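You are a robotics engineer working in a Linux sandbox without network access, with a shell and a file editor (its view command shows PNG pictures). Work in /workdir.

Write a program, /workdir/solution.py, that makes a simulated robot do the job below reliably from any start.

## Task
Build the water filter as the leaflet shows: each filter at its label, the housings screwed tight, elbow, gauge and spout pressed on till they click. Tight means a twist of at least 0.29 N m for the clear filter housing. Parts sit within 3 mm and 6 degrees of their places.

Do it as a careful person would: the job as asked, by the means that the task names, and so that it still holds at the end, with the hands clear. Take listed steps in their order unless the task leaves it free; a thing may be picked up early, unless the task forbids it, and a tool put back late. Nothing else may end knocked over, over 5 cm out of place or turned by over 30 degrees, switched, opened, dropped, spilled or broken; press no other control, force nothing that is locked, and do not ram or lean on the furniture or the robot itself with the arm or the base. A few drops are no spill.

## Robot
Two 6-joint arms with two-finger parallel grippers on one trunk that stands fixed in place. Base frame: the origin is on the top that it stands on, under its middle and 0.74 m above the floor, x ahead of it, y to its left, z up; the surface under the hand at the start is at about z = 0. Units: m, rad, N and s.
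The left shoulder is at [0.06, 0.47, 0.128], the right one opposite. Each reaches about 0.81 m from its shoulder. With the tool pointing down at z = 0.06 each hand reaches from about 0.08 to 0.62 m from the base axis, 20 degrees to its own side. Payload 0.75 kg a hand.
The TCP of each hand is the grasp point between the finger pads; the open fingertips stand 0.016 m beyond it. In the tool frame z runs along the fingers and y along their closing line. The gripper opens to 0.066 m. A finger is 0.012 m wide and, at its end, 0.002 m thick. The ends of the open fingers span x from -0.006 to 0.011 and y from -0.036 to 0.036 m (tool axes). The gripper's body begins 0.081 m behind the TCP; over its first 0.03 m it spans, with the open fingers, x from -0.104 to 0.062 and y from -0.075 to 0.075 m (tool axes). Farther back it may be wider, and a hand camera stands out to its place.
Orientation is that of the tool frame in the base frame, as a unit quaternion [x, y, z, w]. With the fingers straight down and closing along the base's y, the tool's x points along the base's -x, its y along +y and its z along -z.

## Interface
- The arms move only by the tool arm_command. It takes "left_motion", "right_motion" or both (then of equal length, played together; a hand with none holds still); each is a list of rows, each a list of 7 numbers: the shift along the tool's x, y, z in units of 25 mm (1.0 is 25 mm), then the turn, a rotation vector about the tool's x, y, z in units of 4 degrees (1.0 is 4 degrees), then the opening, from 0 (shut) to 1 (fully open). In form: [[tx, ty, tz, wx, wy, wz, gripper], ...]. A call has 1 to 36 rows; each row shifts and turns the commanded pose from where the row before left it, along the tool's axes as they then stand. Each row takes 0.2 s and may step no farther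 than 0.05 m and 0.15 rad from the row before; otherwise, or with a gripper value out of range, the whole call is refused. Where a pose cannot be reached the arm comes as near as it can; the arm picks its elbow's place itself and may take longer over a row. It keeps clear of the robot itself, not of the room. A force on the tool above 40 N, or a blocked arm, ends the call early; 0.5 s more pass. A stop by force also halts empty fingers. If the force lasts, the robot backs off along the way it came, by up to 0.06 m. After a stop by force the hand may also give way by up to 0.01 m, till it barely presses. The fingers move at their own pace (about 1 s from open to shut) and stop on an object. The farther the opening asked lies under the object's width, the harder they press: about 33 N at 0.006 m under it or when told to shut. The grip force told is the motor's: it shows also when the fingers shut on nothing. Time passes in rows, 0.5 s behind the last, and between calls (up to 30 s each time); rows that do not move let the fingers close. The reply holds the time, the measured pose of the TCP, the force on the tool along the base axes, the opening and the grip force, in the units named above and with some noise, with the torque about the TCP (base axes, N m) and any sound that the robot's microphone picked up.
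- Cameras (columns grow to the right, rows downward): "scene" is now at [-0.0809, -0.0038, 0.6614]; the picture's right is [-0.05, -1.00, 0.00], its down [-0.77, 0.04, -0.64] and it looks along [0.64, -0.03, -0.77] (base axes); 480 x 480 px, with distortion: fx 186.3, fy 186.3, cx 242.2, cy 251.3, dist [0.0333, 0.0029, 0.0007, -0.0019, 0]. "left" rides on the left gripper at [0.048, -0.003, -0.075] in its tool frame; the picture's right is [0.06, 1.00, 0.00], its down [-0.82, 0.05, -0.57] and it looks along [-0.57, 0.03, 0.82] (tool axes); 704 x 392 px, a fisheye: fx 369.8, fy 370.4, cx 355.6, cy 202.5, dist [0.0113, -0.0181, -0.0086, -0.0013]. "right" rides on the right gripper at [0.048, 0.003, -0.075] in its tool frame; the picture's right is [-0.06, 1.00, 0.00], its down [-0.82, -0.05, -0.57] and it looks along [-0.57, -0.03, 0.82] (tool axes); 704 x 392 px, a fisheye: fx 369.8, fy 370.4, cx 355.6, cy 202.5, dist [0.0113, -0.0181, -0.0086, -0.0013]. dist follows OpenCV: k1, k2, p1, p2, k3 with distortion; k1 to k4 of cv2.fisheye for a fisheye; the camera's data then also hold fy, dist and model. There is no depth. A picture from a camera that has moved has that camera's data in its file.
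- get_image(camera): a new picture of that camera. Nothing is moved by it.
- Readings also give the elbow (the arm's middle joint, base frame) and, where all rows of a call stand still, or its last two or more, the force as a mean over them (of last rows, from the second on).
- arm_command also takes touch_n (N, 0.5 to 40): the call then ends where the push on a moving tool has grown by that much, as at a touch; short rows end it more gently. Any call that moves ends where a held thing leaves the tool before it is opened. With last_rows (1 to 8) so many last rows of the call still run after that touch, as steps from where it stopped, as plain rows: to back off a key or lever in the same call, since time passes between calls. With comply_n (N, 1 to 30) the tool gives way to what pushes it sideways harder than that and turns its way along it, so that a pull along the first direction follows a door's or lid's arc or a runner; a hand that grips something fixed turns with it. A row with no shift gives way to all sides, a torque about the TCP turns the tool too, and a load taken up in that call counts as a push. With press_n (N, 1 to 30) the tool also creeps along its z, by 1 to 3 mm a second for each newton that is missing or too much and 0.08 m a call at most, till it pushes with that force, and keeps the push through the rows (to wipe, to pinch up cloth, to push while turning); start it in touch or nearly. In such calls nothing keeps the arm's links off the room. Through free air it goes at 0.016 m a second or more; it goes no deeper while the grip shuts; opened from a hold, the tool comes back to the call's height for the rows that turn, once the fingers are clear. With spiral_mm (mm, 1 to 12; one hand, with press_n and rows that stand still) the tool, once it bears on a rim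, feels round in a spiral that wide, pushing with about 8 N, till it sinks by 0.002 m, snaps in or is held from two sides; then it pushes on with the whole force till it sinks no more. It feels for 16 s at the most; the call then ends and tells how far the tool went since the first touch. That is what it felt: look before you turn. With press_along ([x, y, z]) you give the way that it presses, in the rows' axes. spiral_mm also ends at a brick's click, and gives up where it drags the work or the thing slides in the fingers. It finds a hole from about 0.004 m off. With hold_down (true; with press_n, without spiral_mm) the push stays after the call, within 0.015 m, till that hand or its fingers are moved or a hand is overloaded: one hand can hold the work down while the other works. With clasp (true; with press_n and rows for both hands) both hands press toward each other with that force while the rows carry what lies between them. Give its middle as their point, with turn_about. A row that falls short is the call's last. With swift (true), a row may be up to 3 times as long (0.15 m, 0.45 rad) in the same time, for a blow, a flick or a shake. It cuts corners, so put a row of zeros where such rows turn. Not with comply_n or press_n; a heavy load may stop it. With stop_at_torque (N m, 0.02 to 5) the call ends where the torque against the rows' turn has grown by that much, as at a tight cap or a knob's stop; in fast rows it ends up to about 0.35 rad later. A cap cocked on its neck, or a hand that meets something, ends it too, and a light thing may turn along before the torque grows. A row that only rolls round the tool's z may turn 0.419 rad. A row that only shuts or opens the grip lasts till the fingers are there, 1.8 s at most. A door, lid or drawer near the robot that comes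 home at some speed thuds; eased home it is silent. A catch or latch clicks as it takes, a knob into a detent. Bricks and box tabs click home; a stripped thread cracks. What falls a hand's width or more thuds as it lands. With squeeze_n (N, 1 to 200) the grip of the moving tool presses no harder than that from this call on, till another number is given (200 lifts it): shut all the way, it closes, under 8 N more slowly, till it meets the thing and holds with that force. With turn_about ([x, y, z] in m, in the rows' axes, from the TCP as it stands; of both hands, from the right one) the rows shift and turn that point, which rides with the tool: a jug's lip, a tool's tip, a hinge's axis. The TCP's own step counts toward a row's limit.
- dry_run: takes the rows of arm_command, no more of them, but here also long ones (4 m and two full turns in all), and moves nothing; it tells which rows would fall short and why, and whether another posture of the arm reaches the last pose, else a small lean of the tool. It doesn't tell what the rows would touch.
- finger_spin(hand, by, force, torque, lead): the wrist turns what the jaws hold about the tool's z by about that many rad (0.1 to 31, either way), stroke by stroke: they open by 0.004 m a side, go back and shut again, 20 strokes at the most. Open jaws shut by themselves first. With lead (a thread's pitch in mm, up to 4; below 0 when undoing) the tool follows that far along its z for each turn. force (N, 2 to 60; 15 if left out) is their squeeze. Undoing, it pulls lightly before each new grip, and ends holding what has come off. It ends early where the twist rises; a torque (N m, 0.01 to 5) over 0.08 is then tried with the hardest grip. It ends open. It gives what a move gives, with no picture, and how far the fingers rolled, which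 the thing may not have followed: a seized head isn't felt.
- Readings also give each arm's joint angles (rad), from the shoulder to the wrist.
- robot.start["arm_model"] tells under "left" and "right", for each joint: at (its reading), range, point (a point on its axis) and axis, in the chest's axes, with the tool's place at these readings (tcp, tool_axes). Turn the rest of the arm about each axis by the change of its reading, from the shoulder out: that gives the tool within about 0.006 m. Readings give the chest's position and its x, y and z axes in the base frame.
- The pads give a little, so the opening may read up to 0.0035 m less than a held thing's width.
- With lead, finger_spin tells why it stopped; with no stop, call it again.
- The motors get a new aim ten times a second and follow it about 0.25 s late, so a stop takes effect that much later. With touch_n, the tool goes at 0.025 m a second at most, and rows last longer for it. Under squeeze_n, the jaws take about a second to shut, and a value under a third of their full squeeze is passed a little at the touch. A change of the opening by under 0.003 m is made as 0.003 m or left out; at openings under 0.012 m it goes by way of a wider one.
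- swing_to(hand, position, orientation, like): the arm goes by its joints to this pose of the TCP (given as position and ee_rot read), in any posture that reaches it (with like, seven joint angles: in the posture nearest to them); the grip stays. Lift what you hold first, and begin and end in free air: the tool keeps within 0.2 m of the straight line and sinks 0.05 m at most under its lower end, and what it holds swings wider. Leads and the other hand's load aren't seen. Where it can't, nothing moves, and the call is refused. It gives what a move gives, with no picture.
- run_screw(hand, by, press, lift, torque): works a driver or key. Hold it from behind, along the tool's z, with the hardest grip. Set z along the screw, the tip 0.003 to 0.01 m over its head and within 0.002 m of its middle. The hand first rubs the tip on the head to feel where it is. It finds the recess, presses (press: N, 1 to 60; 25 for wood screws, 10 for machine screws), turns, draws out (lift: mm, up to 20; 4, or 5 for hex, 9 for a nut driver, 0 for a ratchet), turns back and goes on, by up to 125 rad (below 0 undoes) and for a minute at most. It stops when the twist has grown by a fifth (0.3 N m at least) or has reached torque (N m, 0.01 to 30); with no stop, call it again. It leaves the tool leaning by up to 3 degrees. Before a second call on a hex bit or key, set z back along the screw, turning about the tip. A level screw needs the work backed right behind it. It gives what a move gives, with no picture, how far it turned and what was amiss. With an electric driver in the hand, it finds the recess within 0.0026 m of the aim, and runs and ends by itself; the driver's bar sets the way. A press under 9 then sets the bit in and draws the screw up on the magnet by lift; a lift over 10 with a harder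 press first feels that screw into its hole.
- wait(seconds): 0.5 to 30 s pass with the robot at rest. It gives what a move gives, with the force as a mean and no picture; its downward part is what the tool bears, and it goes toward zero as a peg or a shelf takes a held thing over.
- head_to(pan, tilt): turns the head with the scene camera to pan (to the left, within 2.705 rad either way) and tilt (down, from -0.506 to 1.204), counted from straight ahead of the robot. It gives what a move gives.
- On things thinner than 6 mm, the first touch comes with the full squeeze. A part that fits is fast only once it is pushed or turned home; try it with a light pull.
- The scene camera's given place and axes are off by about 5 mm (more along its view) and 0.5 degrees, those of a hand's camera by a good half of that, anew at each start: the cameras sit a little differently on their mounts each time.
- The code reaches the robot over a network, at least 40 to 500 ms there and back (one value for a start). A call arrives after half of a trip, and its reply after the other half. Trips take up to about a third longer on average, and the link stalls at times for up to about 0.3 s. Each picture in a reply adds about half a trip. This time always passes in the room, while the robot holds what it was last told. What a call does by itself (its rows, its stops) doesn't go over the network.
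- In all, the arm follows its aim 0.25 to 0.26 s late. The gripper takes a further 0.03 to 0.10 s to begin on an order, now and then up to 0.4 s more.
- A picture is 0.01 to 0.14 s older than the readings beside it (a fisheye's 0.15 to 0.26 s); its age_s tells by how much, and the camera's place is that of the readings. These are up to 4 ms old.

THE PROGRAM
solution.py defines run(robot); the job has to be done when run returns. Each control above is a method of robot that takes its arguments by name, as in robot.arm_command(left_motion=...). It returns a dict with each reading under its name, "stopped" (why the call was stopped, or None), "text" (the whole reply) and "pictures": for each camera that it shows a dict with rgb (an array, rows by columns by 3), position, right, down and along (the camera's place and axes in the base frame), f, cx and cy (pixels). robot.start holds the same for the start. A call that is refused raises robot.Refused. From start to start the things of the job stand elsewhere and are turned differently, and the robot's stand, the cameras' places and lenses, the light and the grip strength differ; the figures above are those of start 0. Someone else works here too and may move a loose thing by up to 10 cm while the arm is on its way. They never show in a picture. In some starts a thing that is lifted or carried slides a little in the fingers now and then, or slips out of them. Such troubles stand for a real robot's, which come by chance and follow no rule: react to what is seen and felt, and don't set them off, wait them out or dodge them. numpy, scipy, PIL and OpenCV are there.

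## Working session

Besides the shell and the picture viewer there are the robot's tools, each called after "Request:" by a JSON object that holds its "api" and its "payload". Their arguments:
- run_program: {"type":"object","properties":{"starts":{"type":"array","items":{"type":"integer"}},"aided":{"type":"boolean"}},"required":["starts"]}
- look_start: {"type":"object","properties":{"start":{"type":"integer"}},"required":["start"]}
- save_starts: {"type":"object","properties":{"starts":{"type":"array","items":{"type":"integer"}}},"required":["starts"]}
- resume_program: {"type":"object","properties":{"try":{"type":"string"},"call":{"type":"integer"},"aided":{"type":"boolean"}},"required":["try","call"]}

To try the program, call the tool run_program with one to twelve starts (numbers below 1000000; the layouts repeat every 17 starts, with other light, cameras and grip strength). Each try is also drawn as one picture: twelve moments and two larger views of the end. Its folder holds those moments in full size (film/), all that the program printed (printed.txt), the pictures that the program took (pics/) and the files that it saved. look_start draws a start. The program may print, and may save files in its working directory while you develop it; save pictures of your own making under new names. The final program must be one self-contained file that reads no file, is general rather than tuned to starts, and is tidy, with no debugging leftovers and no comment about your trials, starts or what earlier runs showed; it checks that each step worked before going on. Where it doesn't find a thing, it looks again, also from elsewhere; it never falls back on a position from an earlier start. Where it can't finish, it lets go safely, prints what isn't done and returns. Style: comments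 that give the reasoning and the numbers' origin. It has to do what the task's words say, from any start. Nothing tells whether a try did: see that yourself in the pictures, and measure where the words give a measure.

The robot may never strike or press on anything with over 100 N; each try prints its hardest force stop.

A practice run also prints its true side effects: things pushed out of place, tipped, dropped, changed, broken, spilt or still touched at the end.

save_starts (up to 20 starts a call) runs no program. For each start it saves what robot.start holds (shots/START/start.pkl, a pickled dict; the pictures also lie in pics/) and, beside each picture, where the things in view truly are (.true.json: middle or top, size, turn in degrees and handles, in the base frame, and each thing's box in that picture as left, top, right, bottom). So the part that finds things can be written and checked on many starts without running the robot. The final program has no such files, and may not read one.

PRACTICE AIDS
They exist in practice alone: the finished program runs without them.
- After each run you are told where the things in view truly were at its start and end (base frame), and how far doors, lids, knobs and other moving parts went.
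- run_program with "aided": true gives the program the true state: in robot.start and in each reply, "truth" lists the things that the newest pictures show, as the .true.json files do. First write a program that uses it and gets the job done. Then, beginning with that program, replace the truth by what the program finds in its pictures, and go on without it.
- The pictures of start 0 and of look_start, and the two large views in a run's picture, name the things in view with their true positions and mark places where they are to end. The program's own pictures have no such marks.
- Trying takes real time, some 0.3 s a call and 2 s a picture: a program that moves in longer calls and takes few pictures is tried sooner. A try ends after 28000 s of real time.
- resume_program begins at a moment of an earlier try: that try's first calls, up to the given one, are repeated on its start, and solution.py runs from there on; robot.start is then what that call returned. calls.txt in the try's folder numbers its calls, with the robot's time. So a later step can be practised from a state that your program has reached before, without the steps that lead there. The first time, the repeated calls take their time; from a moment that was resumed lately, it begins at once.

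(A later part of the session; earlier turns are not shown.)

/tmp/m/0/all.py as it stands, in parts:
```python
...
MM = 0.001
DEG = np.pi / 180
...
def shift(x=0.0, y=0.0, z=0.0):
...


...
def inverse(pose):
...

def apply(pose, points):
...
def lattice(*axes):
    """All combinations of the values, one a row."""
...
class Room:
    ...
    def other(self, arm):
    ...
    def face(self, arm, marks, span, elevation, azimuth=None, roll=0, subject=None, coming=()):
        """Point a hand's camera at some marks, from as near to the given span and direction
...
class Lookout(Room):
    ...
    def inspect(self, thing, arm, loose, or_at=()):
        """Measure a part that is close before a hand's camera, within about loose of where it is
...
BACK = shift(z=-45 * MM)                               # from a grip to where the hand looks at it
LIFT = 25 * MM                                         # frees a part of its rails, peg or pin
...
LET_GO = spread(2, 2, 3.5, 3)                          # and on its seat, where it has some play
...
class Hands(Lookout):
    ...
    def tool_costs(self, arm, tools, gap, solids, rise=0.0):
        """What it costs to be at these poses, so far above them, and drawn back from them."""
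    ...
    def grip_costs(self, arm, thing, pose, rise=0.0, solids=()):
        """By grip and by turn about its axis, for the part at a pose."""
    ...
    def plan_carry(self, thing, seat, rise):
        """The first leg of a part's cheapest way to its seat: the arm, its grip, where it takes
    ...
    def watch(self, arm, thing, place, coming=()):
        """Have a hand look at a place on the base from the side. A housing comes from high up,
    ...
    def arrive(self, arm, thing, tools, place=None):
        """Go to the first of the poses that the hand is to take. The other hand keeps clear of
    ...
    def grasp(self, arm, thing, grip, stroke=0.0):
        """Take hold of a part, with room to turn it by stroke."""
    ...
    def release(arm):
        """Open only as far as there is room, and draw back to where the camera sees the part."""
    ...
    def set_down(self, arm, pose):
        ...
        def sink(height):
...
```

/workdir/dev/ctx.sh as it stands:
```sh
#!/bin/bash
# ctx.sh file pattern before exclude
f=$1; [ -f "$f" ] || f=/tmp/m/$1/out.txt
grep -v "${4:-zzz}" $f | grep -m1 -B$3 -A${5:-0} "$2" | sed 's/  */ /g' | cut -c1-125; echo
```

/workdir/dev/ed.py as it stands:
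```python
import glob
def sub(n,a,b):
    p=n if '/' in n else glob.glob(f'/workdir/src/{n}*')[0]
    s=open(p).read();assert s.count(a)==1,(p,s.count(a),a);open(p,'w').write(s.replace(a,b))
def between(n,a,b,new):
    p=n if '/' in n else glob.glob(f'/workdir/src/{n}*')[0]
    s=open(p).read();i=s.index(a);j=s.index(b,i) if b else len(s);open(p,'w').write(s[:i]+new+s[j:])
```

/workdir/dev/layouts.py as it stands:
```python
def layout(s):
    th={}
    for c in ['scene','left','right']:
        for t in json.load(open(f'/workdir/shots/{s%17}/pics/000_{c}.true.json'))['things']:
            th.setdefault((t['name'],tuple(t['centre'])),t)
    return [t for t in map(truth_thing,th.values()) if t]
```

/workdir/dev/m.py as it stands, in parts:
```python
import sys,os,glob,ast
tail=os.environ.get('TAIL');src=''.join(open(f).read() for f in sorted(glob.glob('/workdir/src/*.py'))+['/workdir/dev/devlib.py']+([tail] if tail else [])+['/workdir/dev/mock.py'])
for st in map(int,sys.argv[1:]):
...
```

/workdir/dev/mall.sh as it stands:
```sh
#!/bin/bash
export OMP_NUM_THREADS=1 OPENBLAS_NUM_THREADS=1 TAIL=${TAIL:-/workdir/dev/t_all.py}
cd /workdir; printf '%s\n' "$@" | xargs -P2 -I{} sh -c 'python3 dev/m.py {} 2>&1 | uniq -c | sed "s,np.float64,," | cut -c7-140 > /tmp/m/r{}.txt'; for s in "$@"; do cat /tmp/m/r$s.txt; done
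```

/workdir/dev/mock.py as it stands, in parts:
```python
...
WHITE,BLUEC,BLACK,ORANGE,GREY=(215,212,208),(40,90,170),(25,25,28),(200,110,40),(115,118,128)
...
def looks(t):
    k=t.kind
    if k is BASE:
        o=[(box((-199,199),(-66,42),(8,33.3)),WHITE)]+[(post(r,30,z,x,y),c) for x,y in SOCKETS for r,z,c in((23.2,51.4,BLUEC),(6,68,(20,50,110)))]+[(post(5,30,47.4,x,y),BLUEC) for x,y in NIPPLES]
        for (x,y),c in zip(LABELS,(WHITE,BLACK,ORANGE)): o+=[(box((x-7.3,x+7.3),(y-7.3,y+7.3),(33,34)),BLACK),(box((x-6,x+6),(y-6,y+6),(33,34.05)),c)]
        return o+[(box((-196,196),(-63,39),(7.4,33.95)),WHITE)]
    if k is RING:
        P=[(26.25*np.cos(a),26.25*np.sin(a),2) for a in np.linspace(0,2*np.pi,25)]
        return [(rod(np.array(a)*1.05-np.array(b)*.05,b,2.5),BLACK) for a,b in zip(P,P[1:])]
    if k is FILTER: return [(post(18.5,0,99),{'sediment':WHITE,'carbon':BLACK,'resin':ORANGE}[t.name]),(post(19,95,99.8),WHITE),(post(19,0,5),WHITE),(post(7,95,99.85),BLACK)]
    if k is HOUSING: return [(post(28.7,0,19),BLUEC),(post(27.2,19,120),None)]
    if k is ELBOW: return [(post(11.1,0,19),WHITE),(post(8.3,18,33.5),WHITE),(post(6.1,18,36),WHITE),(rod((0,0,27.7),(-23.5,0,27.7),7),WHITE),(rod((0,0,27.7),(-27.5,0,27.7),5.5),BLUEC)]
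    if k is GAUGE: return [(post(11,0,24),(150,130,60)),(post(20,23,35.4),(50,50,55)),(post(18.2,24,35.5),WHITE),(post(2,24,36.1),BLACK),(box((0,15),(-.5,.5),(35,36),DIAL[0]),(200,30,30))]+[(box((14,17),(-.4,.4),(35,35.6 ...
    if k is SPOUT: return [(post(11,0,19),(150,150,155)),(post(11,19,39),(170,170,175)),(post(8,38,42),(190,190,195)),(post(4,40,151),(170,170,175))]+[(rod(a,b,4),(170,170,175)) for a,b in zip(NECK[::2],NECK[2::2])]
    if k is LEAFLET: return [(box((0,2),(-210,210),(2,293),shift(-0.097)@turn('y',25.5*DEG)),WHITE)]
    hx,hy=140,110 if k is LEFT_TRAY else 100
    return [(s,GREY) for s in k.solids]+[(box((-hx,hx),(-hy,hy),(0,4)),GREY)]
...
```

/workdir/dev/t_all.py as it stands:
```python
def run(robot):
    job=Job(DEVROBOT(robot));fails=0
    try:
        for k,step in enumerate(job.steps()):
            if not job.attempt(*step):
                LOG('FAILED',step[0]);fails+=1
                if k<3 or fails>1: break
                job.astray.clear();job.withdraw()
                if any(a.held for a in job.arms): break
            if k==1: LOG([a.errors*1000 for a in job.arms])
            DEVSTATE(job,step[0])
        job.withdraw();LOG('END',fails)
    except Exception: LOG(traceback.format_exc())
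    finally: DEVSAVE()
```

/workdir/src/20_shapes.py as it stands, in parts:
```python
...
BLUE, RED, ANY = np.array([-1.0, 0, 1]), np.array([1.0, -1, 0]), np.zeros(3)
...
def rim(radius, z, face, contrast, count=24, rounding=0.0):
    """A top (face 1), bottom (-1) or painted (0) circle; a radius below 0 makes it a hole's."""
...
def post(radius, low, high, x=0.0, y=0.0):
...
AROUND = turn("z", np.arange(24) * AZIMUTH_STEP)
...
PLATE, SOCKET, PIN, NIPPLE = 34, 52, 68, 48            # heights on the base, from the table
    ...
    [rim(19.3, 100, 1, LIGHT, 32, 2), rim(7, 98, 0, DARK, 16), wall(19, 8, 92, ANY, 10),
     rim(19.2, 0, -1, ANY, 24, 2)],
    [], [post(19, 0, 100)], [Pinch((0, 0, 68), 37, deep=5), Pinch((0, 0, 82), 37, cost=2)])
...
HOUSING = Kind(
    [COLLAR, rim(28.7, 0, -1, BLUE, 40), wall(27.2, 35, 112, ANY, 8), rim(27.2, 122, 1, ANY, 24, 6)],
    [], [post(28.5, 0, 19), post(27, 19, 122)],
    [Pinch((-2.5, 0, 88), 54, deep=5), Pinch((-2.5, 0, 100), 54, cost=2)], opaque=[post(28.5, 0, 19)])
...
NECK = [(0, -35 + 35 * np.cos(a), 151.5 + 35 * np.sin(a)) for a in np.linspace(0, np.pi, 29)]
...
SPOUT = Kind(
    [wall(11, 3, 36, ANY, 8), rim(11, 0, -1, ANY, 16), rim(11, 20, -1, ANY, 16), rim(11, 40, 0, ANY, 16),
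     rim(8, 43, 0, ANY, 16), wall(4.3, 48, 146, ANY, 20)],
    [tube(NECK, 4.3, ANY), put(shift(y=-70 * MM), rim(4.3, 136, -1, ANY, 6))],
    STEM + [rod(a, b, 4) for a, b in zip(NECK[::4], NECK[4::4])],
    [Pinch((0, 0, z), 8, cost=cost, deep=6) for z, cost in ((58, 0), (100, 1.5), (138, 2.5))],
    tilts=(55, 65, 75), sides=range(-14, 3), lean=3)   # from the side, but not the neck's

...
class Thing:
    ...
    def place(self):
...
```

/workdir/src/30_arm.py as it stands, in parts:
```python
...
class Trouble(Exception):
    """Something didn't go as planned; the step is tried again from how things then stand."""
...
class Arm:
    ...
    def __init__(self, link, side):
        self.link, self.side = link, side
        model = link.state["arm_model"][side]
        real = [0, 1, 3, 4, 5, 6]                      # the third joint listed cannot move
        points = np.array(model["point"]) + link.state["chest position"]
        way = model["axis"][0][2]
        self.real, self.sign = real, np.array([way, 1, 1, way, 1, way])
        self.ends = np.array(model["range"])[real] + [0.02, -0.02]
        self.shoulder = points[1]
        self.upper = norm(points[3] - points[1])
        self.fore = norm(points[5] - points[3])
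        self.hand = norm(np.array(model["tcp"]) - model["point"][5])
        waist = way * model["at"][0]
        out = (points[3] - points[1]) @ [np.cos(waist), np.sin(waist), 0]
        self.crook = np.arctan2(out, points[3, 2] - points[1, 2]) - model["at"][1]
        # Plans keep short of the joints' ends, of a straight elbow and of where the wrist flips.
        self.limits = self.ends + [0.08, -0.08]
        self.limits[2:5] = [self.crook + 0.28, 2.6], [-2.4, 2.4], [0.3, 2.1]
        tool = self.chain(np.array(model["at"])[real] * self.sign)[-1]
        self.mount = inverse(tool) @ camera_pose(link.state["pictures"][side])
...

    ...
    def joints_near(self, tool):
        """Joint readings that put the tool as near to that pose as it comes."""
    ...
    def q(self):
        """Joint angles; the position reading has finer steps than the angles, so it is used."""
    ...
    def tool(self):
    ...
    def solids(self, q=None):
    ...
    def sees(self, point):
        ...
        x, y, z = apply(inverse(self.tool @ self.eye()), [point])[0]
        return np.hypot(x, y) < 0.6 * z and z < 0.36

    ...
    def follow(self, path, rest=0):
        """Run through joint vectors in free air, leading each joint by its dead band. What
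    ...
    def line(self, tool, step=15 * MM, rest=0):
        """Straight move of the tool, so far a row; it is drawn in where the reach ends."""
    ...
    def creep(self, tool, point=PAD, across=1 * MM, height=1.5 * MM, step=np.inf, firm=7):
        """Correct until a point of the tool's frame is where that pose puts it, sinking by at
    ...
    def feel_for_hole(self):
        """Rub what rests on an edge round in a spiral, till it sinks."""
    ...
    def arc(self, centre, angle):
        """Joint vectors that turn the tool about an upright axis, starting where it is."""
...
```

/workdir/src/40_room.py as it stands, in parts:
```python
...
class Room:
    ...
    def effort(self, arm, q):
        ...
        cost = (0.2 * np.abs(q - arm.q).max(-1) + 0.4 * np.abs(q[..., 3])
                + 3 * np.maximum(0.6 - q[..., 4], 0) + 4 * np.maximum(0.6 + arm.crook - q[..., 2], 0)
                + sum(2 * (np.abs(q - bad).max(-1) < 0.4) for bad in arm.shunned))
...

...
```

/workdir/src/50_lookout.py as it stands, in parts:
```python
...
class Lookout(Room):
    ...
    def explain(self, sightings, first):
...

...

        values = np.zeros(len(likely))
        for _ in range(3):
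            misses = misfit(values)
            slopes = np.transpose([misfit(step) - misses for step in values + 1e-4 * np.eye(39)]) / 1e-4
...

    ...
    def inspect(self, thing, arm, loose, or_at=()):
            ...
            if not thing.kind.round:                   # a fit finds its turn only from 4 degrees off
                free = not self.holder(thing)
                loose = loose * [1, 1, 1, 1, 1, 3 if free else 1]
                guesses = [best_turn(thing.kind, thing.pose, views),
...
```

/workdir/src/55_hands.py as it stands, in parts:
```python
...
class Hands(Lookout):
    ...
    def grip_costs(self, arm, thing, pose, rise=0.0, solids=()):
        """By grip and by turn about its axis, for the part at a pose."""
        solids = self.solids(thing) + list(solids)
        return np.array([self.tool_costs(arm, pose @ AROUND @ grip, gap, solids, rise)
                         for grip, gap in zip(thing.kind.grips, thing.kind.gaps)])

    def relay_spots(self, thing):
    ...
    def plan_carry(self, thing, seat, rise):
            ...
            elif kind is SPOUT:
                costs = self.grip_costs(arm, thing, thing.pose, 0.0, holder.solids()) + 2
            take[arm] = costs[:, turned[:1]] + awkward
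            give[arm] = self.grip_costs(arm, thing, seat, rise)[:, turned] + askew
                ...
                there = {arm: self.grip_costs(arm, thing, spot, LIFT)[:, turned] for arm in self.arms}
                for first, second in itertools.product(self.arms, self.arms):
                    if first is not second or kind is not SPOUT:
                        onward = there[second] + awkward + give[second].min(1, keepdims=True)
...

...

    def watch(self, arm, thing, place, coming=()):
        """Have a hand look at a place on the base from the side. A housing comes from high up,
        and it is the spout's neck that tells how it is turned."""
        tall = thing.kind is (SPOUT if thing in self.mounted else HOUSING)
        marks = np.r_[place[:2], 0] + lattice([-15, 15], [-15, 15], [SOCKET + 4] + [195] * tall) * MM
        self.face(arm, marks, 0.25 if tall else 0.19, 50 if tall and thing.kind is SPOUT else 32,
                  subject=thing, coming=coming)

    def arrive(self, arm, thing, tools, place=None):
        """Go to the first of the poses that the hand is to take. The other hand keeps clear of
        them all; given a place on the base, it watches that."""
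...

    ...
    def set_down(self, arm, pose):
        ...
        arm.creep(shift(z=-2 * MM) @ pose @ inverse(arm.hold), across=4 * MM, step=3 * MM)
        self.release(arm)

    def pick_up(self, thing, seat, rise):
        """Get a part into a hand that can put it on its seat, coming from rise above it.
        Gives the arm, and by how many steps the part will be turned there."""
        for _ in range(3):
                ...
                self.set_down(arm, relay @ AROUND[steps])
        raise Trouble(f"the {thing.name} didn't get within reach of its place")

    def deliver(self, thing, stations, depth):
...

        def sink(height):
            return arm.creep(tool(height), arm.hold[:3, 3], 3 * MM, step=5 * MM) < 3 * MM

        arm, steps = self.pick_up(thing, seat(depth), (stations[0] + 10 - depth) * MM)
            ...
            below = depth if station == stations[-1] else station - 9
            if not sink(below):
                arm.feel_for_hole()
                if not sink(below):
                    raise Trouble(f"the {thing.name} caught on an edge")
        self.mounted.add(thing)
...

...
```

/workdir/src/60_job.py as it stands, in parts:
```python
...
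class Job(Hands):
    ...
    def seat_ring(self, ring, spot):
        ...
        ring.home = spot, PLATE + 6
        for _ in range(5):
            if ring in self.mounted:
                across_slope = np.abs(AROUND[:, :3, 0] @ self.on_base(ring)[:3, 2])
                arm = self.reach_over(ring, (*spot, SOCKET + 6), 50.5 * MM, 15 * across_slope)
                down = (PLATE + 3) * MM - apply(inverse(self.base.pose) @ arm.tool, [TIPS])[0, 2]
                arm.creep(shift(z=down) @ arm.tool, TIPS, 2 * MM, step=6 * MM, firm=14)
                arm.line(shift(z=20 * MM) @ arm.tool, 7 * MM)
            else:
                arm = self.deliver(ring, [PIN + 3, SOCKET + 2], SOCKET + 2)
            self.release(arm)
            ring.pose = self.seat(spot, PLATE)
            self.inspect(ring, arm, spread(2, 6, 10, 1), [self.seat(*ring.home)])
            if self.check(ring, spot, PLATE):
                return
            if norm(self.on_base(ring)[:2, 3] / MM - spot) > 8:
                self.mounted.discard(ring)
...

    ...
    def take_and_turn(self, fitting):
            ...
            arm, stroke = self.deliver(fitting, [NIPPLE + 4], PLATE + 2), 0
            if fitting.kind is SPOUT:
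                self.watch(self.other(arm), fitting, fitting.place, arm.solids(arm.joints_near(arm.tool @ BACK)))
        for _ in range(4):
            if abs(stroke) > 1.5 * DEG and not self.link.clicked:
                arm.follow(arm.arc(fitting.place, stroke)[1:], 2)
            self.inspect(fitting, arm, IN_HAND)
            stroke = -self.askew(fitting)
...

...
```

```bash
cd /workdir && export OMP_NUM_THREADS=1 OPENBLAS_NUM_THREADS=1 && python3 - <<'E'
exec(open('dev/ed.py').read())
sub('20','((58, 0), (100, 1.5), (138, 2.5))','((58, 0), (95, 1.5), (132, 2.5))')
sub('20','sides=range(-14, 3)','sides=range(-13, 2)')
sub('30','[self.crook + 0.28, 2.6]','[self.crook + 0.34, 2.6]')
sub('40','4 * np.maximum(0.6 + arm.crook - q[..., 2], 0)','8 * np.maximum(0.6 + arm.crook - q[..., 2], 0)')
sub('55','''        solids = self.solids(thing) + list(solids)
        return np.array([self.tool_costs(arm, pose @ AROUND @ grip, gap, solids, rise)
                         for grip, gap in zip(thing.kind.grips, thing.kind.gaps)])
''','''        solids, grips = self.solids(thing) + list(solids), thing.kind.grips.copy()
        if arm.held is thing:
            grips[arm.grip[0]] = inverse(arm.hold @ AROUND[arm.grip[1]])
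        return np.array([self.tool_costs(arm, pose @ AROUND @ grip, gap, solids, rise)
                         for grip, gap in zip(grips, thing.kind.gaps)])

    def takeover_costs(self, thing, pose):
        """The same for the free hand, while the other holds the part at a pose in the air."""
        holder = self.holder(thing)
        hand = holder.solids(holder.joints_near(pose @ inverse(holder.hold)))
        return self.grip_costs(self.other(holder), thing, pose, 0.0, hand)
''')
sub('55','''                costs = self.grip_costs(arm, thing, thing.pose, 0.0, holder.solids()) + 2
''','''                costs = self.takeover_costs(thing, thing.pose)
''')
sub('55','''                for first, second in itertools.product(self.arms, self.arms):
''','''                if holder and kind is SPOUT:
                    for steps in np.flatnonzero(np.isfinite(take[holder] + there[holder]).any((0, 2))):
                        costs = self.takeover_costs(thing, spot @ AROUND[steps])
                        there[self.other(holder)][:, steps] = costs[:, kind.sides]
                for first, second in itertools.product(self.arms, self.arms):
''')
between('55','''        for _ in range(3):
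            arm, grip, relay, steps = self.plan_carry''','''        raise Trouble(f"the {thing.name} didn't get within''','''        for _ in range(5):
            arm, grip, relay, steps = self.plan_carry(thing, seat, rise)
            holder = self.holder(thing)
            if arm is not holder:
                self.grasp(arm, thing, grip)
            if not holder:
                thing.stood = thing.pose
                arm.line(shift(z=LIFT) @ arm.tool, 7 * MM)
            if relay is None:
                return arm, steps
            if thing.kind is not SPOUT:
                self.set_down(arm, relay @ AROUND[steps])
            elif arm is holder:                        # only now is the hand's own room planned for
                self.arrive(arm, thing, [relay @ AROUND[steps] @ inverse(arm.hold)])
''')
sub('55','''        def sink(height):
            return arm.creep(tool(height), arm.hold[:3, 3], 3 * MM, step=5 * MM) < 3 * MM
''','''        def sink(height, edge):
            short = arm.creep(tool(height), arm.hold[:3, 3], 3 * MM, step=5 * MM) / MM
            return short < max((edge - height) / 2, 3)
''')
sub('55','''            if not sink(below):
                arm.feel_for_hole()
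                if not sink(below):
''','''            if not sink(below, station - 4):
                arm.feel_for_hole()
                if not sink(below, station - 4):
''')
E
(dev/mall.sh 8 13 0 1 2 3 4 5 6 7 9 10 11 12 14 15 16 > /tmp/mall.txt 2>&1; cat /tmp/mall.txt); grep RELAY /tmp/m/*/out.txt | cut -c1-170
```

```text
1 8 OK sim 1001s cpu 30s calls 603 pics 146 real 48s ((0.0027), 'base')
1 13 OK sim 1070s cpu 31s calls 669 pics 163 real 50s ((0.0018), 'housing')
1 0 OK sim 1032s cpu 31s calls 633 pics 157 real 50s ((0.0028), 'base')
1 1 OK sim 989s cpu 31s calls 621 pics 153 real 50s ((0.002), 'base')
1 2 OK sim 1021s cpu 32s calls 631 pics 159 real 52s ((0.0028), 'base')
1 3 OK sim 1036s cpu 34s calls 637 pics 155 real 53s ((0.0017), 'base')
1 4 OK sim 1025s cpu 33s calls 623 pics 153 real 53s ((0.0029), 'base')
1 5 OK sim 1043s cpu 34s calls 619 pics 147 real 53s ((0.0034), 'base')
1 6 OK sim 1024s cpu 32s calls 631 pics 149 real 50s ((0.003), 'base')
1 7 OK sim 1027s cpu 30s calls 638 pics 161 real 48s ((-0.0003), 'housing')
1 9 OK sim 953s cpu 29s calls 604 pics 143 real 46s ((0.0028), 'base')
2 filter 2: the filter doesn't sit on its pin
1 10 OK sim 1027s cpu 32s calls 665 pics 170 real 51s ((0.0032), 'base')
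1 11 OK sim 1003s cpu 31s calls 610 pics 145 real 47s ((0.0027), 'base')
1 12 OK sim 985s cpu 29s calls 636 pics 165 real 47s ((0.0031), 'base')
1 14 OK sim 986s cpu 31s calls 617 pics 151 real 49s ((0.0035), 'base')
1 15 OK sim 1022s cpu 30s calls 639 pics 161 real 48s ((0.0013), 'housing')
1 16 OK sim 999s cpu 33s calls 622 pics 156 real 51s ((0.0015), 'housing')
/tmp/m/0/out.txt:[543 880s]  plan gauge right grip 0 15 turn 22 RELAY [200.  40.   0.] [inf inf inf inf 7.5 inf inf inf 7.5 inf inf inf 7.5 inf]
/tmp/m/11/out.txt:[472 765s]  plan elbow right grip 5 0 turn 10 RELAY [140.   0.   0.] [inf inf inf inf 8.1 inf inf inf 8.1 inf inf inf 8.1 inf]
/tmp/m/11/out.txt:[524 852s]  plan gauge right grip 0 2 turn 1 RELAY [100.  60.   0.] [inf inf inf inf 7.  inf inf inf 7.1 inf inf inf 7.  inf]
/tmp/m/13/out.txt:[517 829s]  plan elbow right grip 10 0 turn 4 RELAY [140.  80.   0.] [inf inf inf inf 8.4 inf inf inf 8.4 inf inf inf 8.5 inf]
/tmp/m/14/out.txt:[485 776s]  plan elbow right grip 0 0 turn 1 RELAY [160.   0.   0.] [inf inf inf inf 7.9 inf inf inf 8.  inf inf inf 8.  inf]
/tmp/m/16/out.txt:[493 794s]  plan elbow right grip 5 0 turn 20 RELAY [120. -20.   0.] [ inf  inf  inf  inf  7.8 12.1  inf  inf  7.9 11.8  inf  inf  8.1 11.9]
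/tmp/m/3/out.txt:[412 643s]  plan housing left grip 0 0 turn 0 RELAY [160.   0.   0.] [inf inf inf 6.7 inf inf inf 7.2 inf inf inf 7.6 inf inf]
/tmp/m/3/out.txt:[510 822s]  plan elbow right grip 20 0 turn 11 RELAY [160.   0.   0.] [ inf  inf  inf  inf  9.4 19.8  inf  inf  9.5 19.1  inf  inf  9.6 18.7]
/tmp/m/4/out.txt:[534 869s]  plan gauge right grip 0 15 turn 18 RELAY [120.  20.   0.] [inf inf inf inf 7.5 inf inf inf 8.4 inf inf inf 9.4 inf]
/tmp/m/5/out.txt:[486 814s]  plan elbow right grip 5 0 turn 16 RELAY [140. -80.   0.] [ inf  inf  inf  inf  8.  12.5  inf  inf  8.  12.   inf  inf  8.3 12. ]
/tmp/m/5/out.txt:[534 891s]  plan gauge right grip 0 4 turn 5 RELAY [120.   0.   0.] [inf inf inf inf 7.2 inf inf inf 7.3 inf inf inf 7.8 inf]
/tmp/m/6/out.txt:[501 801s]  plan elbow right grip 0 0 turn 0 RELAY [160.  60.   0.] [ inf  inf  inf  inf  8.4  inf  inf  inf  8.1  inf  inf  inf  9.6 24.4]
/tmp/m/6/out.txt:[550 884s]  plan gauge right grip 0 9 turn 23 RELAY [160.  60.   0.] [inf inf inf inf 7.5 inf inf inf 7.5 inf inf inf 8.5 inf]
/tmp/m/8/out.txt:[539 894s]  plan spout right grip 0 -9 turn 9 RELAY [350.   0. 200.] [inf inf inf 8.8 inf 8.6]
/tmp/m/8/out.txt:[547 908s]  plan spout right grip 0 -9 turn 18 RELAY [250.   0. 200.] [ inf  inf  inf 11.6  inf 11.9]
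```

```bash
cd /workdir && export OMP_NUM_THREADS=1 OPENBLAS_NUM_THREADS=1 && dev/ctx.sh 10 "sit on its pin" 12 register | head -30 | cut -c1-130; dev/ctx.sh 7 "CLOSE" 6 register 2 | head -30 | cut -c1-130; python3 - <<'E'
exec(open('dev/ed.py').read())
sub('50','''                free = not self.holder(thing)
''','''                free = not self.holder(thing) and thing.kind is not SPOUT
''')
between('55','''    def watch(self''','''    def arrive(self''','''    def watch(self, arm, thing, place, coming=()):
        """Have a hand look at a place on the base from the side; a housing comes there from high up.
        Once the spout stands there, look from above: its neck tells how it is turned."""
        heights = [SOCKET + 4] + [195] * (thing.kind is HOUSING)
        marks, elevation = np.r_[place[:2], 0] + lattice([-15, 15], [-15, 15], heights) * MM, 32
        if thing.kind is SPOUT and thing in self.mounted:
            marks, elevation = apply(thing.pose, np.array([(0, 0, 20), *NECK[::8]]) * MM), 60
        self.face(arm, marks, 0.25 if thing.kind is HOUSING else 0.19, elevation, subject=thing, coming=coming)

''')
sub('30','z < 0.36','z < 0.4')
sub('60','''            if fitting.kind is SPOUT:
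                self.watch(self.other(arm), fitting, fitting.place, arm.solids(arm.joints_near(arm.tool @ BACK)))
        for _ in range(4):
            if abs(stroke) > 1.5 * DEG and not self.link.clicked:
                arm.follow(arm.arc(fitting.place, stroke)[1:], 2)
''','''        for again in range(4):
            if abs(stroke) > 1.5 * DEG and not self.link.clicked:
                arm.follow(arm.arc(fitting.place, stroke)[1:], 2)
            if fitting.kind is SPOUT and not again:
                drawn_back = arm.solids(arm.joints_near(arm.tool @ BACK))
                self.watch(self.other(arm), fitting, fitting.place, drawn_back)
''')
sub('60','''            self.release(arm)
            self.inspect(fitting, arm, LET_GO)
            if not self.link.clicked and fitting''','''            self.release(arm)
            if fitting.kind is SPOUT:
                self.watch(arm, fitting, fitting.place)
            self.inspect(fitting, arm, LET_GO)
            if not self.link.clicked and fitting''')
E
```

```text
[206 313s] creep [ 0.5 -0.3 25.2] sup 1.0 bend 0.54 [-12.6 5. ]
[207 316s] creep [ 1. -0.1 1. ] sup 1.0 bend 0.66 [-13.7 5. ]
[208 317s] creep [ 0.2 -0.4 -0.4] sup 1.0 bend 0.66 [-12.8 4.1]
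[210 317s] inspect 2 onbase filter 0.64 at [-0.5 0.3 71.6] lean 0.1 ERR [ 0. 0.1 -0.2] carbon
[210 317s] station 72 miss [ 0.1 -0.5 -0.4]
[210 317s] creep [ 0. -0.4 19.6] sup 1.0 bend 0.66 [-12.8 4.1]
[211 319s] creep [-0.4 -0.2 14.3] sup 1.0 bend 0.68 [-12.5 1.5]
[212 320s] creep [-0.7 -0.6 8.1] sup 1.0 bend 0.70 [-11.1 2.1]
[213 321s] creep [-0.6 -0.6 2.7] sup 1.0 bend 0.73 [-13.8 5. ]
[214 322s] creep [-0.5 -0.6 -0. ] sup 1.0 bend 0.74 [-12.5 2.6]
[219 327s] inspect 2 onbase filter 0.57 at [ 0.7 0.3 54.7] lean 0.4 ERR [0.7 0.3 2.7] carbon
[219 327s] check filter [0.7 0.3 2.7] lean 0.4
[219 327s] TROUBLE the filter doesn't sit on its pin

[385 621s] stroke 11.0 of 17.9 [-4.2 1.1 -5. ]
[388 633s] creep [-0.7 0.2 -0.7] sup 1.0 bend 1.00 [11.4 -5. ]
[388 633s] MOCK gripped housing off [ 5.4 -1. 0. ] z 81.3
[389 635s] MOCK strain 3.3
[391 646s] twist 0.05 44 14 [0. 0. 8.] [0. 0. 5.] 33
[392 646s] stroke 16.5 of 17.9 [-4.6 0.6 -8.1]
[393 648s] MOCK CLOSE right housing -0.3
[395 658s] creep [-0.6 0.2 -0.5] sup 1.0 bend 1.00 [11.9 -4.6]
[395 658s] MOCK gripped housing off [ 3.3 -4.1 0. ] z 81.0
```

```bash
cd /workdir && export OMP_NUM_THREADS=1 OPENBLAS_NUM_THREADS=1 && cat dev/i2.py dev/i1.py && Z=1 python3 dev/i2.py 019:0:288 019:0:331 019:3:194 019:0:343
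```

```text
exec(open('/workdir/dev/pre3.py').read())
ims=[];R={}
for s in sys.argv[1:]:
    n,st,i=s.split(':');r=R.setdefault((n,st),Run(n,int(st)));e=min(cases(r),key=lambda e:abs(e['i']-int(i)));w,t,a=setup(r,e);V=[];f0=fit
    def fit(sub,views,*x,**k):
        o=f0(sub,views,*x,**k);V[:]=[v.at(p) for v,p in zip(views,o.cameras)];return o
    try: w.inspect(t,a,e['loose'] if not os.environ.get('L') else spread(2,2,3.5,3),e.get('alt',[]))
    except Trouble as x: print(x)
    fit=f0;print(s,_S[-1],error(r,e,t.pose,w.base.pose,t.kind)[0])
    ims+=[draw(v,[t],w.things,1.,(0,0,704,392)) if not os.environ.get('Z') else draw(v,[t],w.things,size=350) for v in V]
sheet(ims,4 if os.environ.get('Z') else 2)
exec(open('/workdir/dev/pre3.py').read())
rows={}
for r in runs(*sys.argv[1].split(',')):
    for e in cases(r):
        if len(sys.argv)>2 and e['name'] not in sys.argv[2]: continue
        w,t,a=setup(r,e);_S.clear()
        loose,alt=e['loose'],e.get('alt',[])
        if '019' in r.d:
            if e['caller']=='deliver' and loose[0]>0.0015: alt=list(shift(z=-np.array([8,16,24])*MM)@t.pose)
            if e['caller']=='seat_ring': alt=[shift(z=w.base.place[2]+0.034-t.place[2])@t.pose]
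            if t.kind is SPOUT and t in w.mounted and a.held is not t: loose=spread(3,1,4,3)
            if t.kind is SPOUT and e['caller']!='come_to' or t.kind is SPOUT and t in w.mounted: er=error(r,e,t.pose,w.base.pose,t.kind)[0];t.pose=shift(z=-er[2]*MM)@t.pose@turn('z',(2-er[3])*DEG)
        try: w.inspect(t,a,loose,alt)
        except Trouble as x: print(r.st,e['i'],x);continue
        err,tr=error(r,e,t.pose,w.base.pose,t.kind)
        if tr is None: continue
        key=t.name,'held' if a.held is t else 'base' if t in w.mounted else 'tray';rows.setdefault(key,[]).append(np.r_[_S[-1][1]*100,err])
        if key[1]!='tray' and (norm(err[:2])>2.2+tr[1]*t.kind.height*17.5*(0.5 if t.kind is not SPOUT else 2) or abs(err[2])>2.5 or abs(err[3])>3) or abs(err[3])>5: print(r.d[-11:],e['i'],key,e['caller'],'%.2f'%_S[-1][1],err,'tilt',tr[1])
for k,v in sorted(rows.items()):
    v=np.array(v);print(k,len(v),'share',np.percentile(v[:,0],[0,50]).round(),'mean',np.median(v[:,1:],0),'sd',v[:,1:].std(0))
019:0:288 ('   inspect 2', np.float64(0.839622641509434)) [-1.7 -1.4  1.4  0. ]
019:0:331 ('   inspect 2', np.float64(0.8349514563106796)) [-1.4 -1.   0.5  0. ]
019:3:194 ('   inspect 2', np.float64(0.9154929577464789)) [0.6 0.  0.2 0. ]
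019:0:343 ('   inspect 1', np.float64(0.7971014492753623)) [-0.6  3.4  0.9  0. ]
```

View /tmp/a.png

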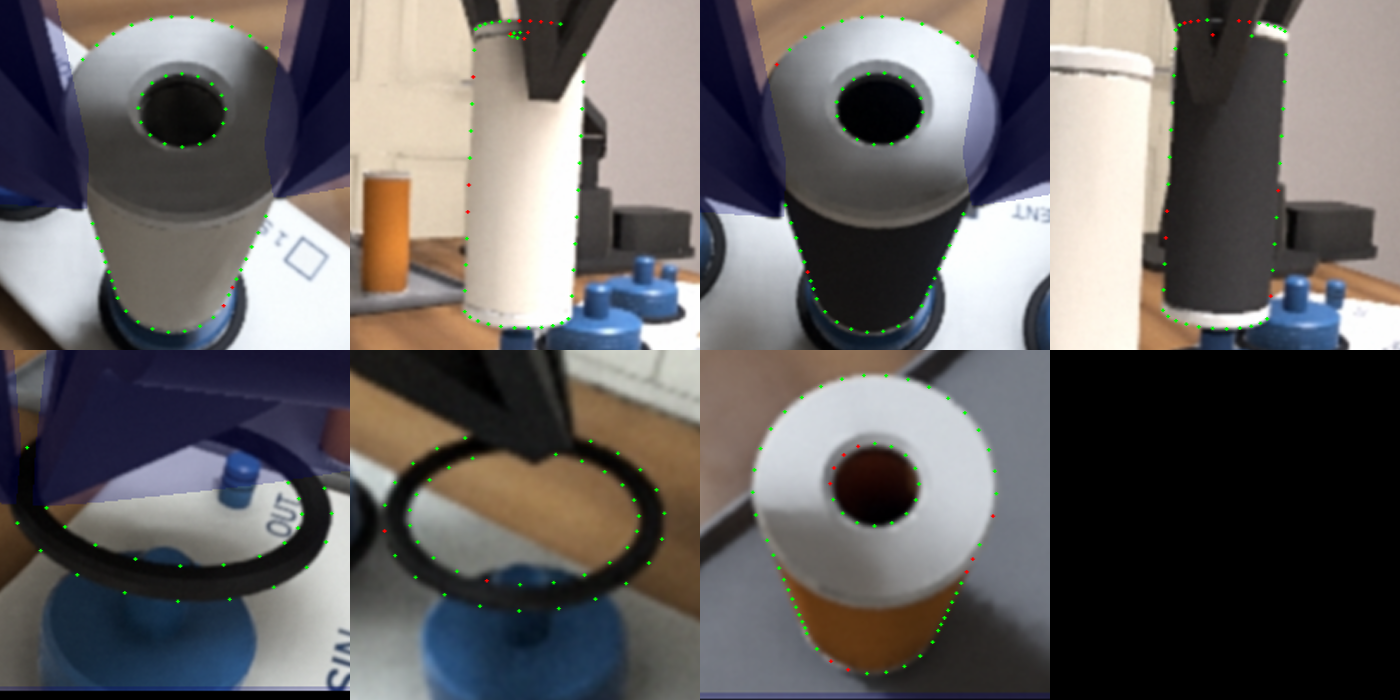

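```bash
cd /workdir && export OMP_NUM_THREADS=1 OPENBLAS_NUM_THREADS=1 && python3 dev/i1.py 019,018 filter; python3 - <<'E'
exec(open('dev/ed.py').read())
sub('20','''     rim(19.2, 0, -1, ANY, 24, 2)],''','''     rim(19.2, 0, -1, ANY, 24, 2), rim(19.2, 4, -1, ANY, 16), rim(19.2, 96, -1, ANY, 16)],''')
sub('dev/mock.py','(post(19,95,99.8),WHITE),(post(19,0,5),WHITE)','(post(19,96,99.8),WHITE),(post(19,0,4),WHITE)')
E
python3 dev/i1.py 019,018 filter
```

```text
019_start11 192 ('filter', 'held') deliver 0.72 [ 1.  -1.   2.9  0. ] tilt 0
('filter', 'base') 12 share [73. 81.] mean [-0.1 -0.2  0.3  0. ] sd [0.5 0.5 0.3 0. ]
('filter', 'held') 26 share [72. 83.] mean [-0.2 -0.8  0.5  0. ] sd [0.6 0.6 0.7 0. ]
('filter', 'tray') 12 share [77. 87.] mean [0.2 0.8 1.2 0. ] sd [0.7 1.3 0.6 0. ]
/019_start0 286 ('filter', 'held') deliver 0.78 [-2.  -1.2  1.4  0. ] tilt 0
('filter', 'base') 12 share [67. 76.] mean [-0.  -0.1  0.5  0. ] sd [0.6 0.4 0.3 0. ]
('filter', 'held') 26 share [65. 76.] mean [-0.3 -0.6  0.6  0. ] sd [0.6 0.6 0.5 0. ]
('filter', 'tray') 12 share [78. 85.] mean [0.2 0.9 1.4 0. ] sd [0.7 1.2 0.6 0. ]
```

```bash
cd /workdir && export OMP_NUM_THREADS=1 OPENBLAS_NUM_THREADS=1 && dev/mall.sh 8 10 3 6 && grep -A40 "STEP spout" /tmp/m/10/out.txt | grep -v creep | cut -c1-130 | tail -22; cat dev/m.py dev/devlib.py
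```

```text
1 elbow: the elbow isn't where it should be
1 elbow: the elbow wasn't found
1 8 OK sim 1048s cpu 30s calls 615 pics 152 real 47s ((0.0026), 'base')
1 10 OK sim 937s cpu 27s calls 586 pics 148 real 43s ((0.0034), 'base')
1 3 OK sim 1047s cpu 32s calls 634 pics 151 real 50s ((0.0029), 'base')
1 6 OK sim 1004s cpu 32s calls 610 pics 145 real 49s ((0.0026), 'base')
[523 839s] STEP spout 0
[523 839s]  plan spout right grip 1 -6 turn 1  [inf 3.8]
[525 845s]    inspect 1 spout 0.85 at [ 417.5 -363.8    4. ] lean 4.2 yaw 88.7 ERR [ 2.   0.3 -1. ] 0.3
[529 851s] MOCK gripped spout off [ 0.5 -7.5  0. ] z 55.1
[530 853s]   gripped gap 8.0 33 [0 0 1]
[531 854s]   face left [260.   32.    1.2] cost 1.8
[535 865s]     register 108 base 0.96 at [310.9   9.3  -0.7] lean 0.1 yaw 133.3 ERR [-0.1  0.7 -0.7] -0.1
[535 865s]    inspect 2 onbase spout 0.88 at [170.2   1.9  82.2] lean 0.7 yaw 15.0 ERR [-1.3  2.1 -2.1] 0.4
[541 871s]     register 101 base 0.93 at [310.9   9.4  -0.7] lean 0.2 yaw 133.3 ERR [-0.1  0.8 -0.7] -0.1
[541 871s]    inspect 2 onbase spout 0.88 at [171.   -1.2  53.1] lean 0.1 yaw 14.8 ERR [-0.3  0.6 -1.1] 0.1
[541 871s]   station 52 miss [0.2 1.5 1.1]
[547 876s]     register 101 base 0.94 at [310.9   9.3  -0.8] lean 0.2 yaw 133.3 ERR [-0.1  0.7 -0.8] -0.1
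[547 876s]    inspect 2 onbase spout 0.87 at [168.8   0.7  51.4] lean 0.0 yaw 14.8 ERR [-1.   1.5 -1.9] -0.0
[547 876s]   station 52 miss [ 0.3 -1.3 -0.6]
[550 877s]     register 100 base 0.94 at [311.    9.3  -0.8] lean 0.2 yaw 133.4 ERR [-0.1  0.7 -0.8] -0.1
[550 877s]    inspect 2 onbase spout 0.88 at [171.   -0.7  53.4] lean 0.1 yaw 15.2 ERR [-0.2  0.4 -1.1] 0.1
[550 877s]   station 52 miss [-0.2  1.2  1.4]
[554 883s]   face left [260.  56.   1.] cost 7.1
[557 885s]     register 79 base 0.88 at [311.    7.8  -1.1] lean 0.2 yaw 133.4 ERR [-0.  -0.8 -1.1] 0.0
[557 885s]    inspect 2 onbase spout 0.92 at [172.9  -1.4  36.2] lean 0.5 yaw 14.4 ERR [ 0.4 -0.2 -0.8] -0.4
[560 891s]   face right [80. 20.  1.] cost 3.2
[563 895s]     register 84 base 0.91 at [311.1   7.8  -1.2] lean 0.1 yaw 133.4 ERR [-0.  -0.8 -1.2] 0.0
import sys,os,glob,ast
tail=os.environ.get('TAIL');src=''.join(open(f).read() for f in sorted(glob.glob('/workdir/src/*.py'))+['/workdir/dev/devlib.py']+([tail] if tail else [])+['/workdir/dev/mock.py'])
for st in map(int,sys.argv[1:]):
    os.makedirs(f'/tmp/m/{st}',exist_ok=True);os.chdir(f'/tmp/m/{st}');open('all.py','w').write(src)
    g={};exec(compile(src,f'/tmp/m/{st}/all.py','exec'),g);m=g['Mock'](st,ast.literal_eval(os.environ.get('EV','[]')));t0=g['_time'].time()
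    g['run'](m);print(st,m.verdict(),'sim %.0fs cpu %.0fs calls %d pics %d real %.0fs'%(m.t,m.own,len(g['_CALLS']),m.npic,g['_time'].time()-t0),m.worst,flush=True)
    from PIL import Image;Image.fromarray(m.last).save('last.png')
import pickle, time as _time, traceback
np.set_printoptions(precision=1, suppress=True, linewidth=200)
_OUT=[None]; _CALLS=[]; _LAST={}; _ALL={}
def LOG(*a):
    if _OUT[0] is None: _OUT[0]=open('out.txt','w')
    print('[%d %.0fs]'%(len(_CALLS)-1,_LAST.get('time',0)),*a,file=_OUT[0],flush=True)
_STD=('time','left_','right_','chest','head pan','left joints allow','right joints allow','taken','stops so far')
def truth_thing(t):
    KINDS={'base':BASE,'ring':RING,'sediment':FILTER,'carbon':FILTER,'resin':FILTER,'housing':HOUSING,'elbow':ELBOW,'gauge':GAUGE,'spout':SPOUT,'leaflet':LEAFLET,'grey tray':LEFT_TRAY}
    n=[k for k in KINDS if k in t['name']]
    if not n: return None
    n=n[0];K=KINDS[n]
    if 'pose' in t: T=Thing(n,K if n!='grey tray' or t['pose'][1,3]>0 else RIGHT_TRAY,t['pose']);T.tilt=0;return T
    R=turn('z',t['yaw']*DEG);h=t['size'][2]
    off={'base':(0,0.012),'elbow':(0.008,0),'spout':(0,0.0325)}.get(n,(0,0))
    if n=='spout': R=R@turn('x',t['tilt']*DEG)
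    if n in('leaflet','grey tray'): R=R@turn('z',np.pi/2)
    if n=='grey tray' and t['size'][0]<0.21: K=RIGHT_TRAY
    T=Thing(n,K,shift(*t['centre'])@R@shift(*off,-h/2));T.tilt=t['tilt'];return T
def SEEN(msg,thing,share=None,base=None):
    ts=[t for t in map(truth_thing,_LAST.get('truth',[])) if t and t.kind is thing.kind]
    if msg=='calibrated' and ts: _ALL['gauge']=thing.pose@inverse(ts[0].pose)
    G=_ALL.get('gauge',np.eye(4));tb=[t for t in map(truth_thing,_LAST.get('truth',[])) if t and t.kind is BASE]
    if base and distance(np.r_[thing.place[:2],PLATE*MM],base.solids())<5*MM:
        thing=Thing(thing.name,thing.kind,inverse(base.pose)@thing.pose);msg+=' onbase'
        if tb: G=inverse(tb[0].pose)
    for t in ts: t.pose=G@t.pose
    o='%s %s %s'%(msg,thing.name,'' if share is None else '%.2f'%share)
    if thing.pose is not None:
        o+=' at %s lean %.1f'%(thing.place/MM,lean_of(thing.pose)/DEG)+('' if thing.kind.round else ' yaw %.1f'%(yaw_of(thing.pose)/DEG))
        if ts:
            t=min(ts,key=lambda t:norm(t.place-thing.place))
            o+=' ERR %s'%((thing.place-t.place)/MM)+('' if thing.kind.round else ' %.1f'%(wrap(yaw_of(thing.pose)-yaw_of(t.pose))/DEG))+(' tilt %s'%t.tilt if t.tilt else '')+(' '+t.name if t.kind is FILTER else '')
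    LOG(o)
def _light(reply):
    r=dict(reply)
    if r.get('pictures'): r['pictures']={c:{k:v for k,v in p.items() if k!='rgb'} for c,p in r['pictures'].items()}
    return r
class DEVROBOT:
    def __init__(s,robot):
        s.robot=robot;s.start=robot.start;s.Refused=robot.Refused;_CALLS.append(('start',{},_light(robot.start),_time.time()));_LAST.update(_light(robot.start))
    def __getattr__(s,name):
        def f(**args):
            try: reply=getattr(s.robot,name)(**args)
            except s.Refused as e:
                _CALLS.append((name,args,str(e),_time.time()));raise
            _CALLS.append((name,args,_light(reply),_time.time()));_LAST.update(_light(reply))
            extra=[l for l in reply['text'].split('\n') if l and not l.startswith(_STD)]
            if extra or reply['stopped']: LOG('  >>',name,{k:v for k,v in args.items() if 'motion' not in k},extra,reply['stopped'] if not extra else '')
            if len(_CALLS)%50==0: DEVSAVE()
            return reply
        return f
def DEVSAVE():
    pickle.dump(_CALLS,open('calls.pkl','wb'))

_STATES={}
def DEVSTATE(job,name):
    T=job.things
    _STATES[name]=dict(call=len(_CALLS)-1,poses=[t.pose for t in T],mounted=[T.index(t) for t in job.mounted],filters=[T.index(t) for t in job.filters],arms=[(a.errors,a.slack,a.gap) for a in job.arms],labels=job.labels)
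    pickle.dump(_STATES,open('states.pkl','wb'))
```

```bash
cd /workdir && grep -A26 "STEP elbow 0" /tmp/m/8/out.txt | grep -v "creep\|register" | cut -c1-140; grep "search elbow" /tmp/m/8/out.txt | cut -c1-140;  grep "search elbow" runs/019*/out.txt | cut -c1-150
```

```text
[471 787s] STEP elbow 0
[471 787s]  plan elbow right grip 0 0 turn 0  [inf 2.2]
[473 794s]    inspect 1 elbow 0.66 at [ 274.2 -334.     4.8] lean 0.5 yaw -91.6 ERR [-1.2  0.4  0.8] 0.2
[477 800s] MOCK gripped elbow off [0.  0.1 0. ] z 26.6
[478 801s]   gripped gap 16.5 33 [0 0 1]
[479 803s]   face left [260.   20.    1.2] cost 5.6
[483 815s]    inspect 2 onbase elbow 0.78 at [-169.4   17.9   78.9] lean 1.1 yaw -0.3 ERR [-0.1  0.   0.1] -0.0
[491 823s]    inspect 2 onbase elbow 0.72 at [-169.4   18.1   52.6] lean 0.3 yaw -0.1 ERR [-0.2  0.2  0.2] -0.2
[491 823s]   station 52 miss [0.4 0.4 0.6]
[35 75s] search elbow 0.35 at [ 274.  -334.8    4.1] lean 0.8 yaw -91.5 ERR [-1.4 -0.3  0.1] 0.3
[512 858s] search elbow 0.10 at [240.8 127.8  14.8] lean 4.0 yaw -139.0 ERR [115.2  94.1 -19.2] -173.2
[518 877s] search elbow 0.12 at [285.4 153.5  45. ] lean 18.0 yaw 139.0 ERR [159.8 119.7  11. ] 104.8
[524 891s] search elbow 0.18 at [388.2 107.9  -1.2] lean 30.8 yaw -164.4 ERR [262.6  74.2 -35.2] 161.4
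runs/019_start0/out.txt:[35 69s] search elbow 0.37 at [ 309.3 -451.6    3.2] lean 0.5 yaw -80.7 ERR [ 2.1 -2.  -0.8] 1.3
runs/019_start11/out.txt:[35 73s] search elbow 0.37 at [ 271.9 -364.     3.9] lean 1.4 yaw -87.6 ERR [-1.1  0.1 -0.1] 2.5
runs/019_start3/out.txt:[35 78s] search elbow 0.26 at [ 234.4 -437.8    4.3] lean 1.0 yaw -85.8 ERR [-1.2  0.9  0.3] 1.4
runs/019_start3/out.txt:[41 94s] search elbow 0.35 at [ 235. -439.    3.] lean 0.4 yaw -85.0 ERR [-0.7 -0.3 -1. ] 2.2
runs/019_start6/out.txt:[35 71s] search elbow 0.21 at [ 299.2 -372.8    5.8] lean 0.6 yaw -54.0 ERR [1.7 0.9 1.8] 34.1
runs/019_start6/out.txt:[41 86s] search elbow 0.39 at [ 298.  -375.7    2.2] lean 1.1 yaw -87.9 ERR [ 0.5 -2.  -1.8] 0.2
```

```bash
cd /workdir && grep -A90 "STEP elbow 0" /tmp/m/8/out.txt | sed -n 27,70p | grep -v "creep" | cut -c1-140
```

```text
[497 828s]     register 56 base 0.90 at [276.9 115.2   0.6] lean 0.3 yaw 34.3 ERR [0.6 0.7 0.6] 0.1
[497 828s]     register 95 base 0.92 at [276.4 114.6  -0.3] lean 0.2 yaw 34.1 ERR [ 0.1  0.1 -0.3] -0.1
[497 828s]    inspect 2 onbase elbow 0.70 at [-168.1   19.    35.4] lean 0.4 yaw -0.2 ERR [-0.1  0.1  0.4] -0.4
[498 830s]     press 6 [ 0.5 -0.8 -0. ] [ 0.   0.  15.6]
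[499 831s]   >> arm_command {} ['heard: snap'] 
[499 831s]     press 9 [ 1.6 -0.6 -1. ] [ 0.   0.  21.5]
[505 837s]     register 122 base 0.93 at [276.7 114.9  -0.4] lean 0.4 yaw 34.3 ERR [ 0.5  0.4 -0.4] 0.1
[505 837s]     register 95 base 0.92 at [276.4 114.6  -0.3] lean 0.1 yaw 34.1 ERR [ 0.1  0.1 -0.3] -0.1
[505 837s]    inspect 2 onbase elbow 0.41 at [-171.2   16.5   35. ] lean 6.3 yaw 5.1 ERR [-1.2 -1.5  1. ] 5.1
[505 837s]    inspect 2 onbase elbow 0.32 at [-165.    16.9   35.3] lean 3.3 yaw -0.8 ERR [ 5.  -1.1  1.3] -0.7
[505 837s] TROUBLE the elbow isn't where it should be
[505 837s] STEP elbow 1
[506 842s]   face left [40. 78.  1.] cost 13.2
[508 849s]   face left [280.  68.   1.] cost 10.5
[510 854s]   face left [180.  68.   1.] cost 10.5
[512 858s] search elbow 0.10 at [240.8 127.8  14.8] lean 4.0 yaw -139.0 ERR [115.2  94.1 -19.2] -173.2
[512 858s]   face left [40. 78.  1.] cost 12.6
[514 866s]   face left [300.  56.   1.] cost 11.7
[516 873s]   face left [220.  68.   1.] cost 10.4
[518 877s] search elbow 0.12 at [285.4 153.5  45. ] lean 18.0 yaw 139.0 ERR [159.8 119.7  11. ] 104.8
[518 877s]   face left [340.  78.   1.] cost 12.3
[520 883s]   face left [240.  68.   1.] cost 10.5
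[522 887s]   face left [160.  68.   1.] cost 10.7
[524 891s] search elbow 0.18 at [388.2 107.9  -1.2] lean 30.8 yaw -164.4 ERR [262.6  74.2 -35.2] 161.4
[524 891s] TROUBLE the elbow wasn't found
[524 891s] STEP elbow 2
[524 891s] STEP gauge 0
[524 891s]  plan gauge right grip 0 16 turn 0  [inf  1.]
[526 898s]    inspect 1 gauge 0.95 at [ 339.5 -330.3    4.8] lean 0.5 yaw -91.6 ERR [-1.2 -0.1  0.8] 0.2
[530 903s] MOCK gripped gauge off [ 0.2 -0.5  0. ] z 19.6
[531 905s]   gripped gap 38.5 33 [0 0 1]
[532 906s]   detour [0.2 0.  0.  0.  0.  0. ] 0
[532 906s]   face left [300.   32.    1.2] cost 7.1
[536 921s]     register 49 base 0.79 at [276.1 114.9   0.2] lean 0.1 yaw 34.2 ERR [-0.1  0.4  0.2] 0.0
[536 921s]     register 146 base 0.93 at [276.7 114.5   0. ] lean 0.3 yaw 34.3 ERR [ 0.4 -0.   0. ] 0.0
[536 921s]    inspect 2 onbase gauge 0.91 at [-168.   -32.9   79. ] lean 0.4 yaw -0.0 ERR [0.  0.2 0. ] 0.0
[539 924s]     register 40 base 0.86 at [276.2 115.    0.1] lean 0.2 yaw 34.2 ERR [-0.1  0.5  0.1] -0.0
[539 924s]     register 138 base 0.93 at [276.7 114.5   0. ] lean 0.3 yaw 34.2 ERR [ 0.4 -0.   0. ] 0.0
[539 924s]    inspect 2 onbase gauge 0.92 at [-170.3  -31.8   50.7] lean 0.2 yaw 0.0 ERR [ 0.   0.1 -0.1] 0.1
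```

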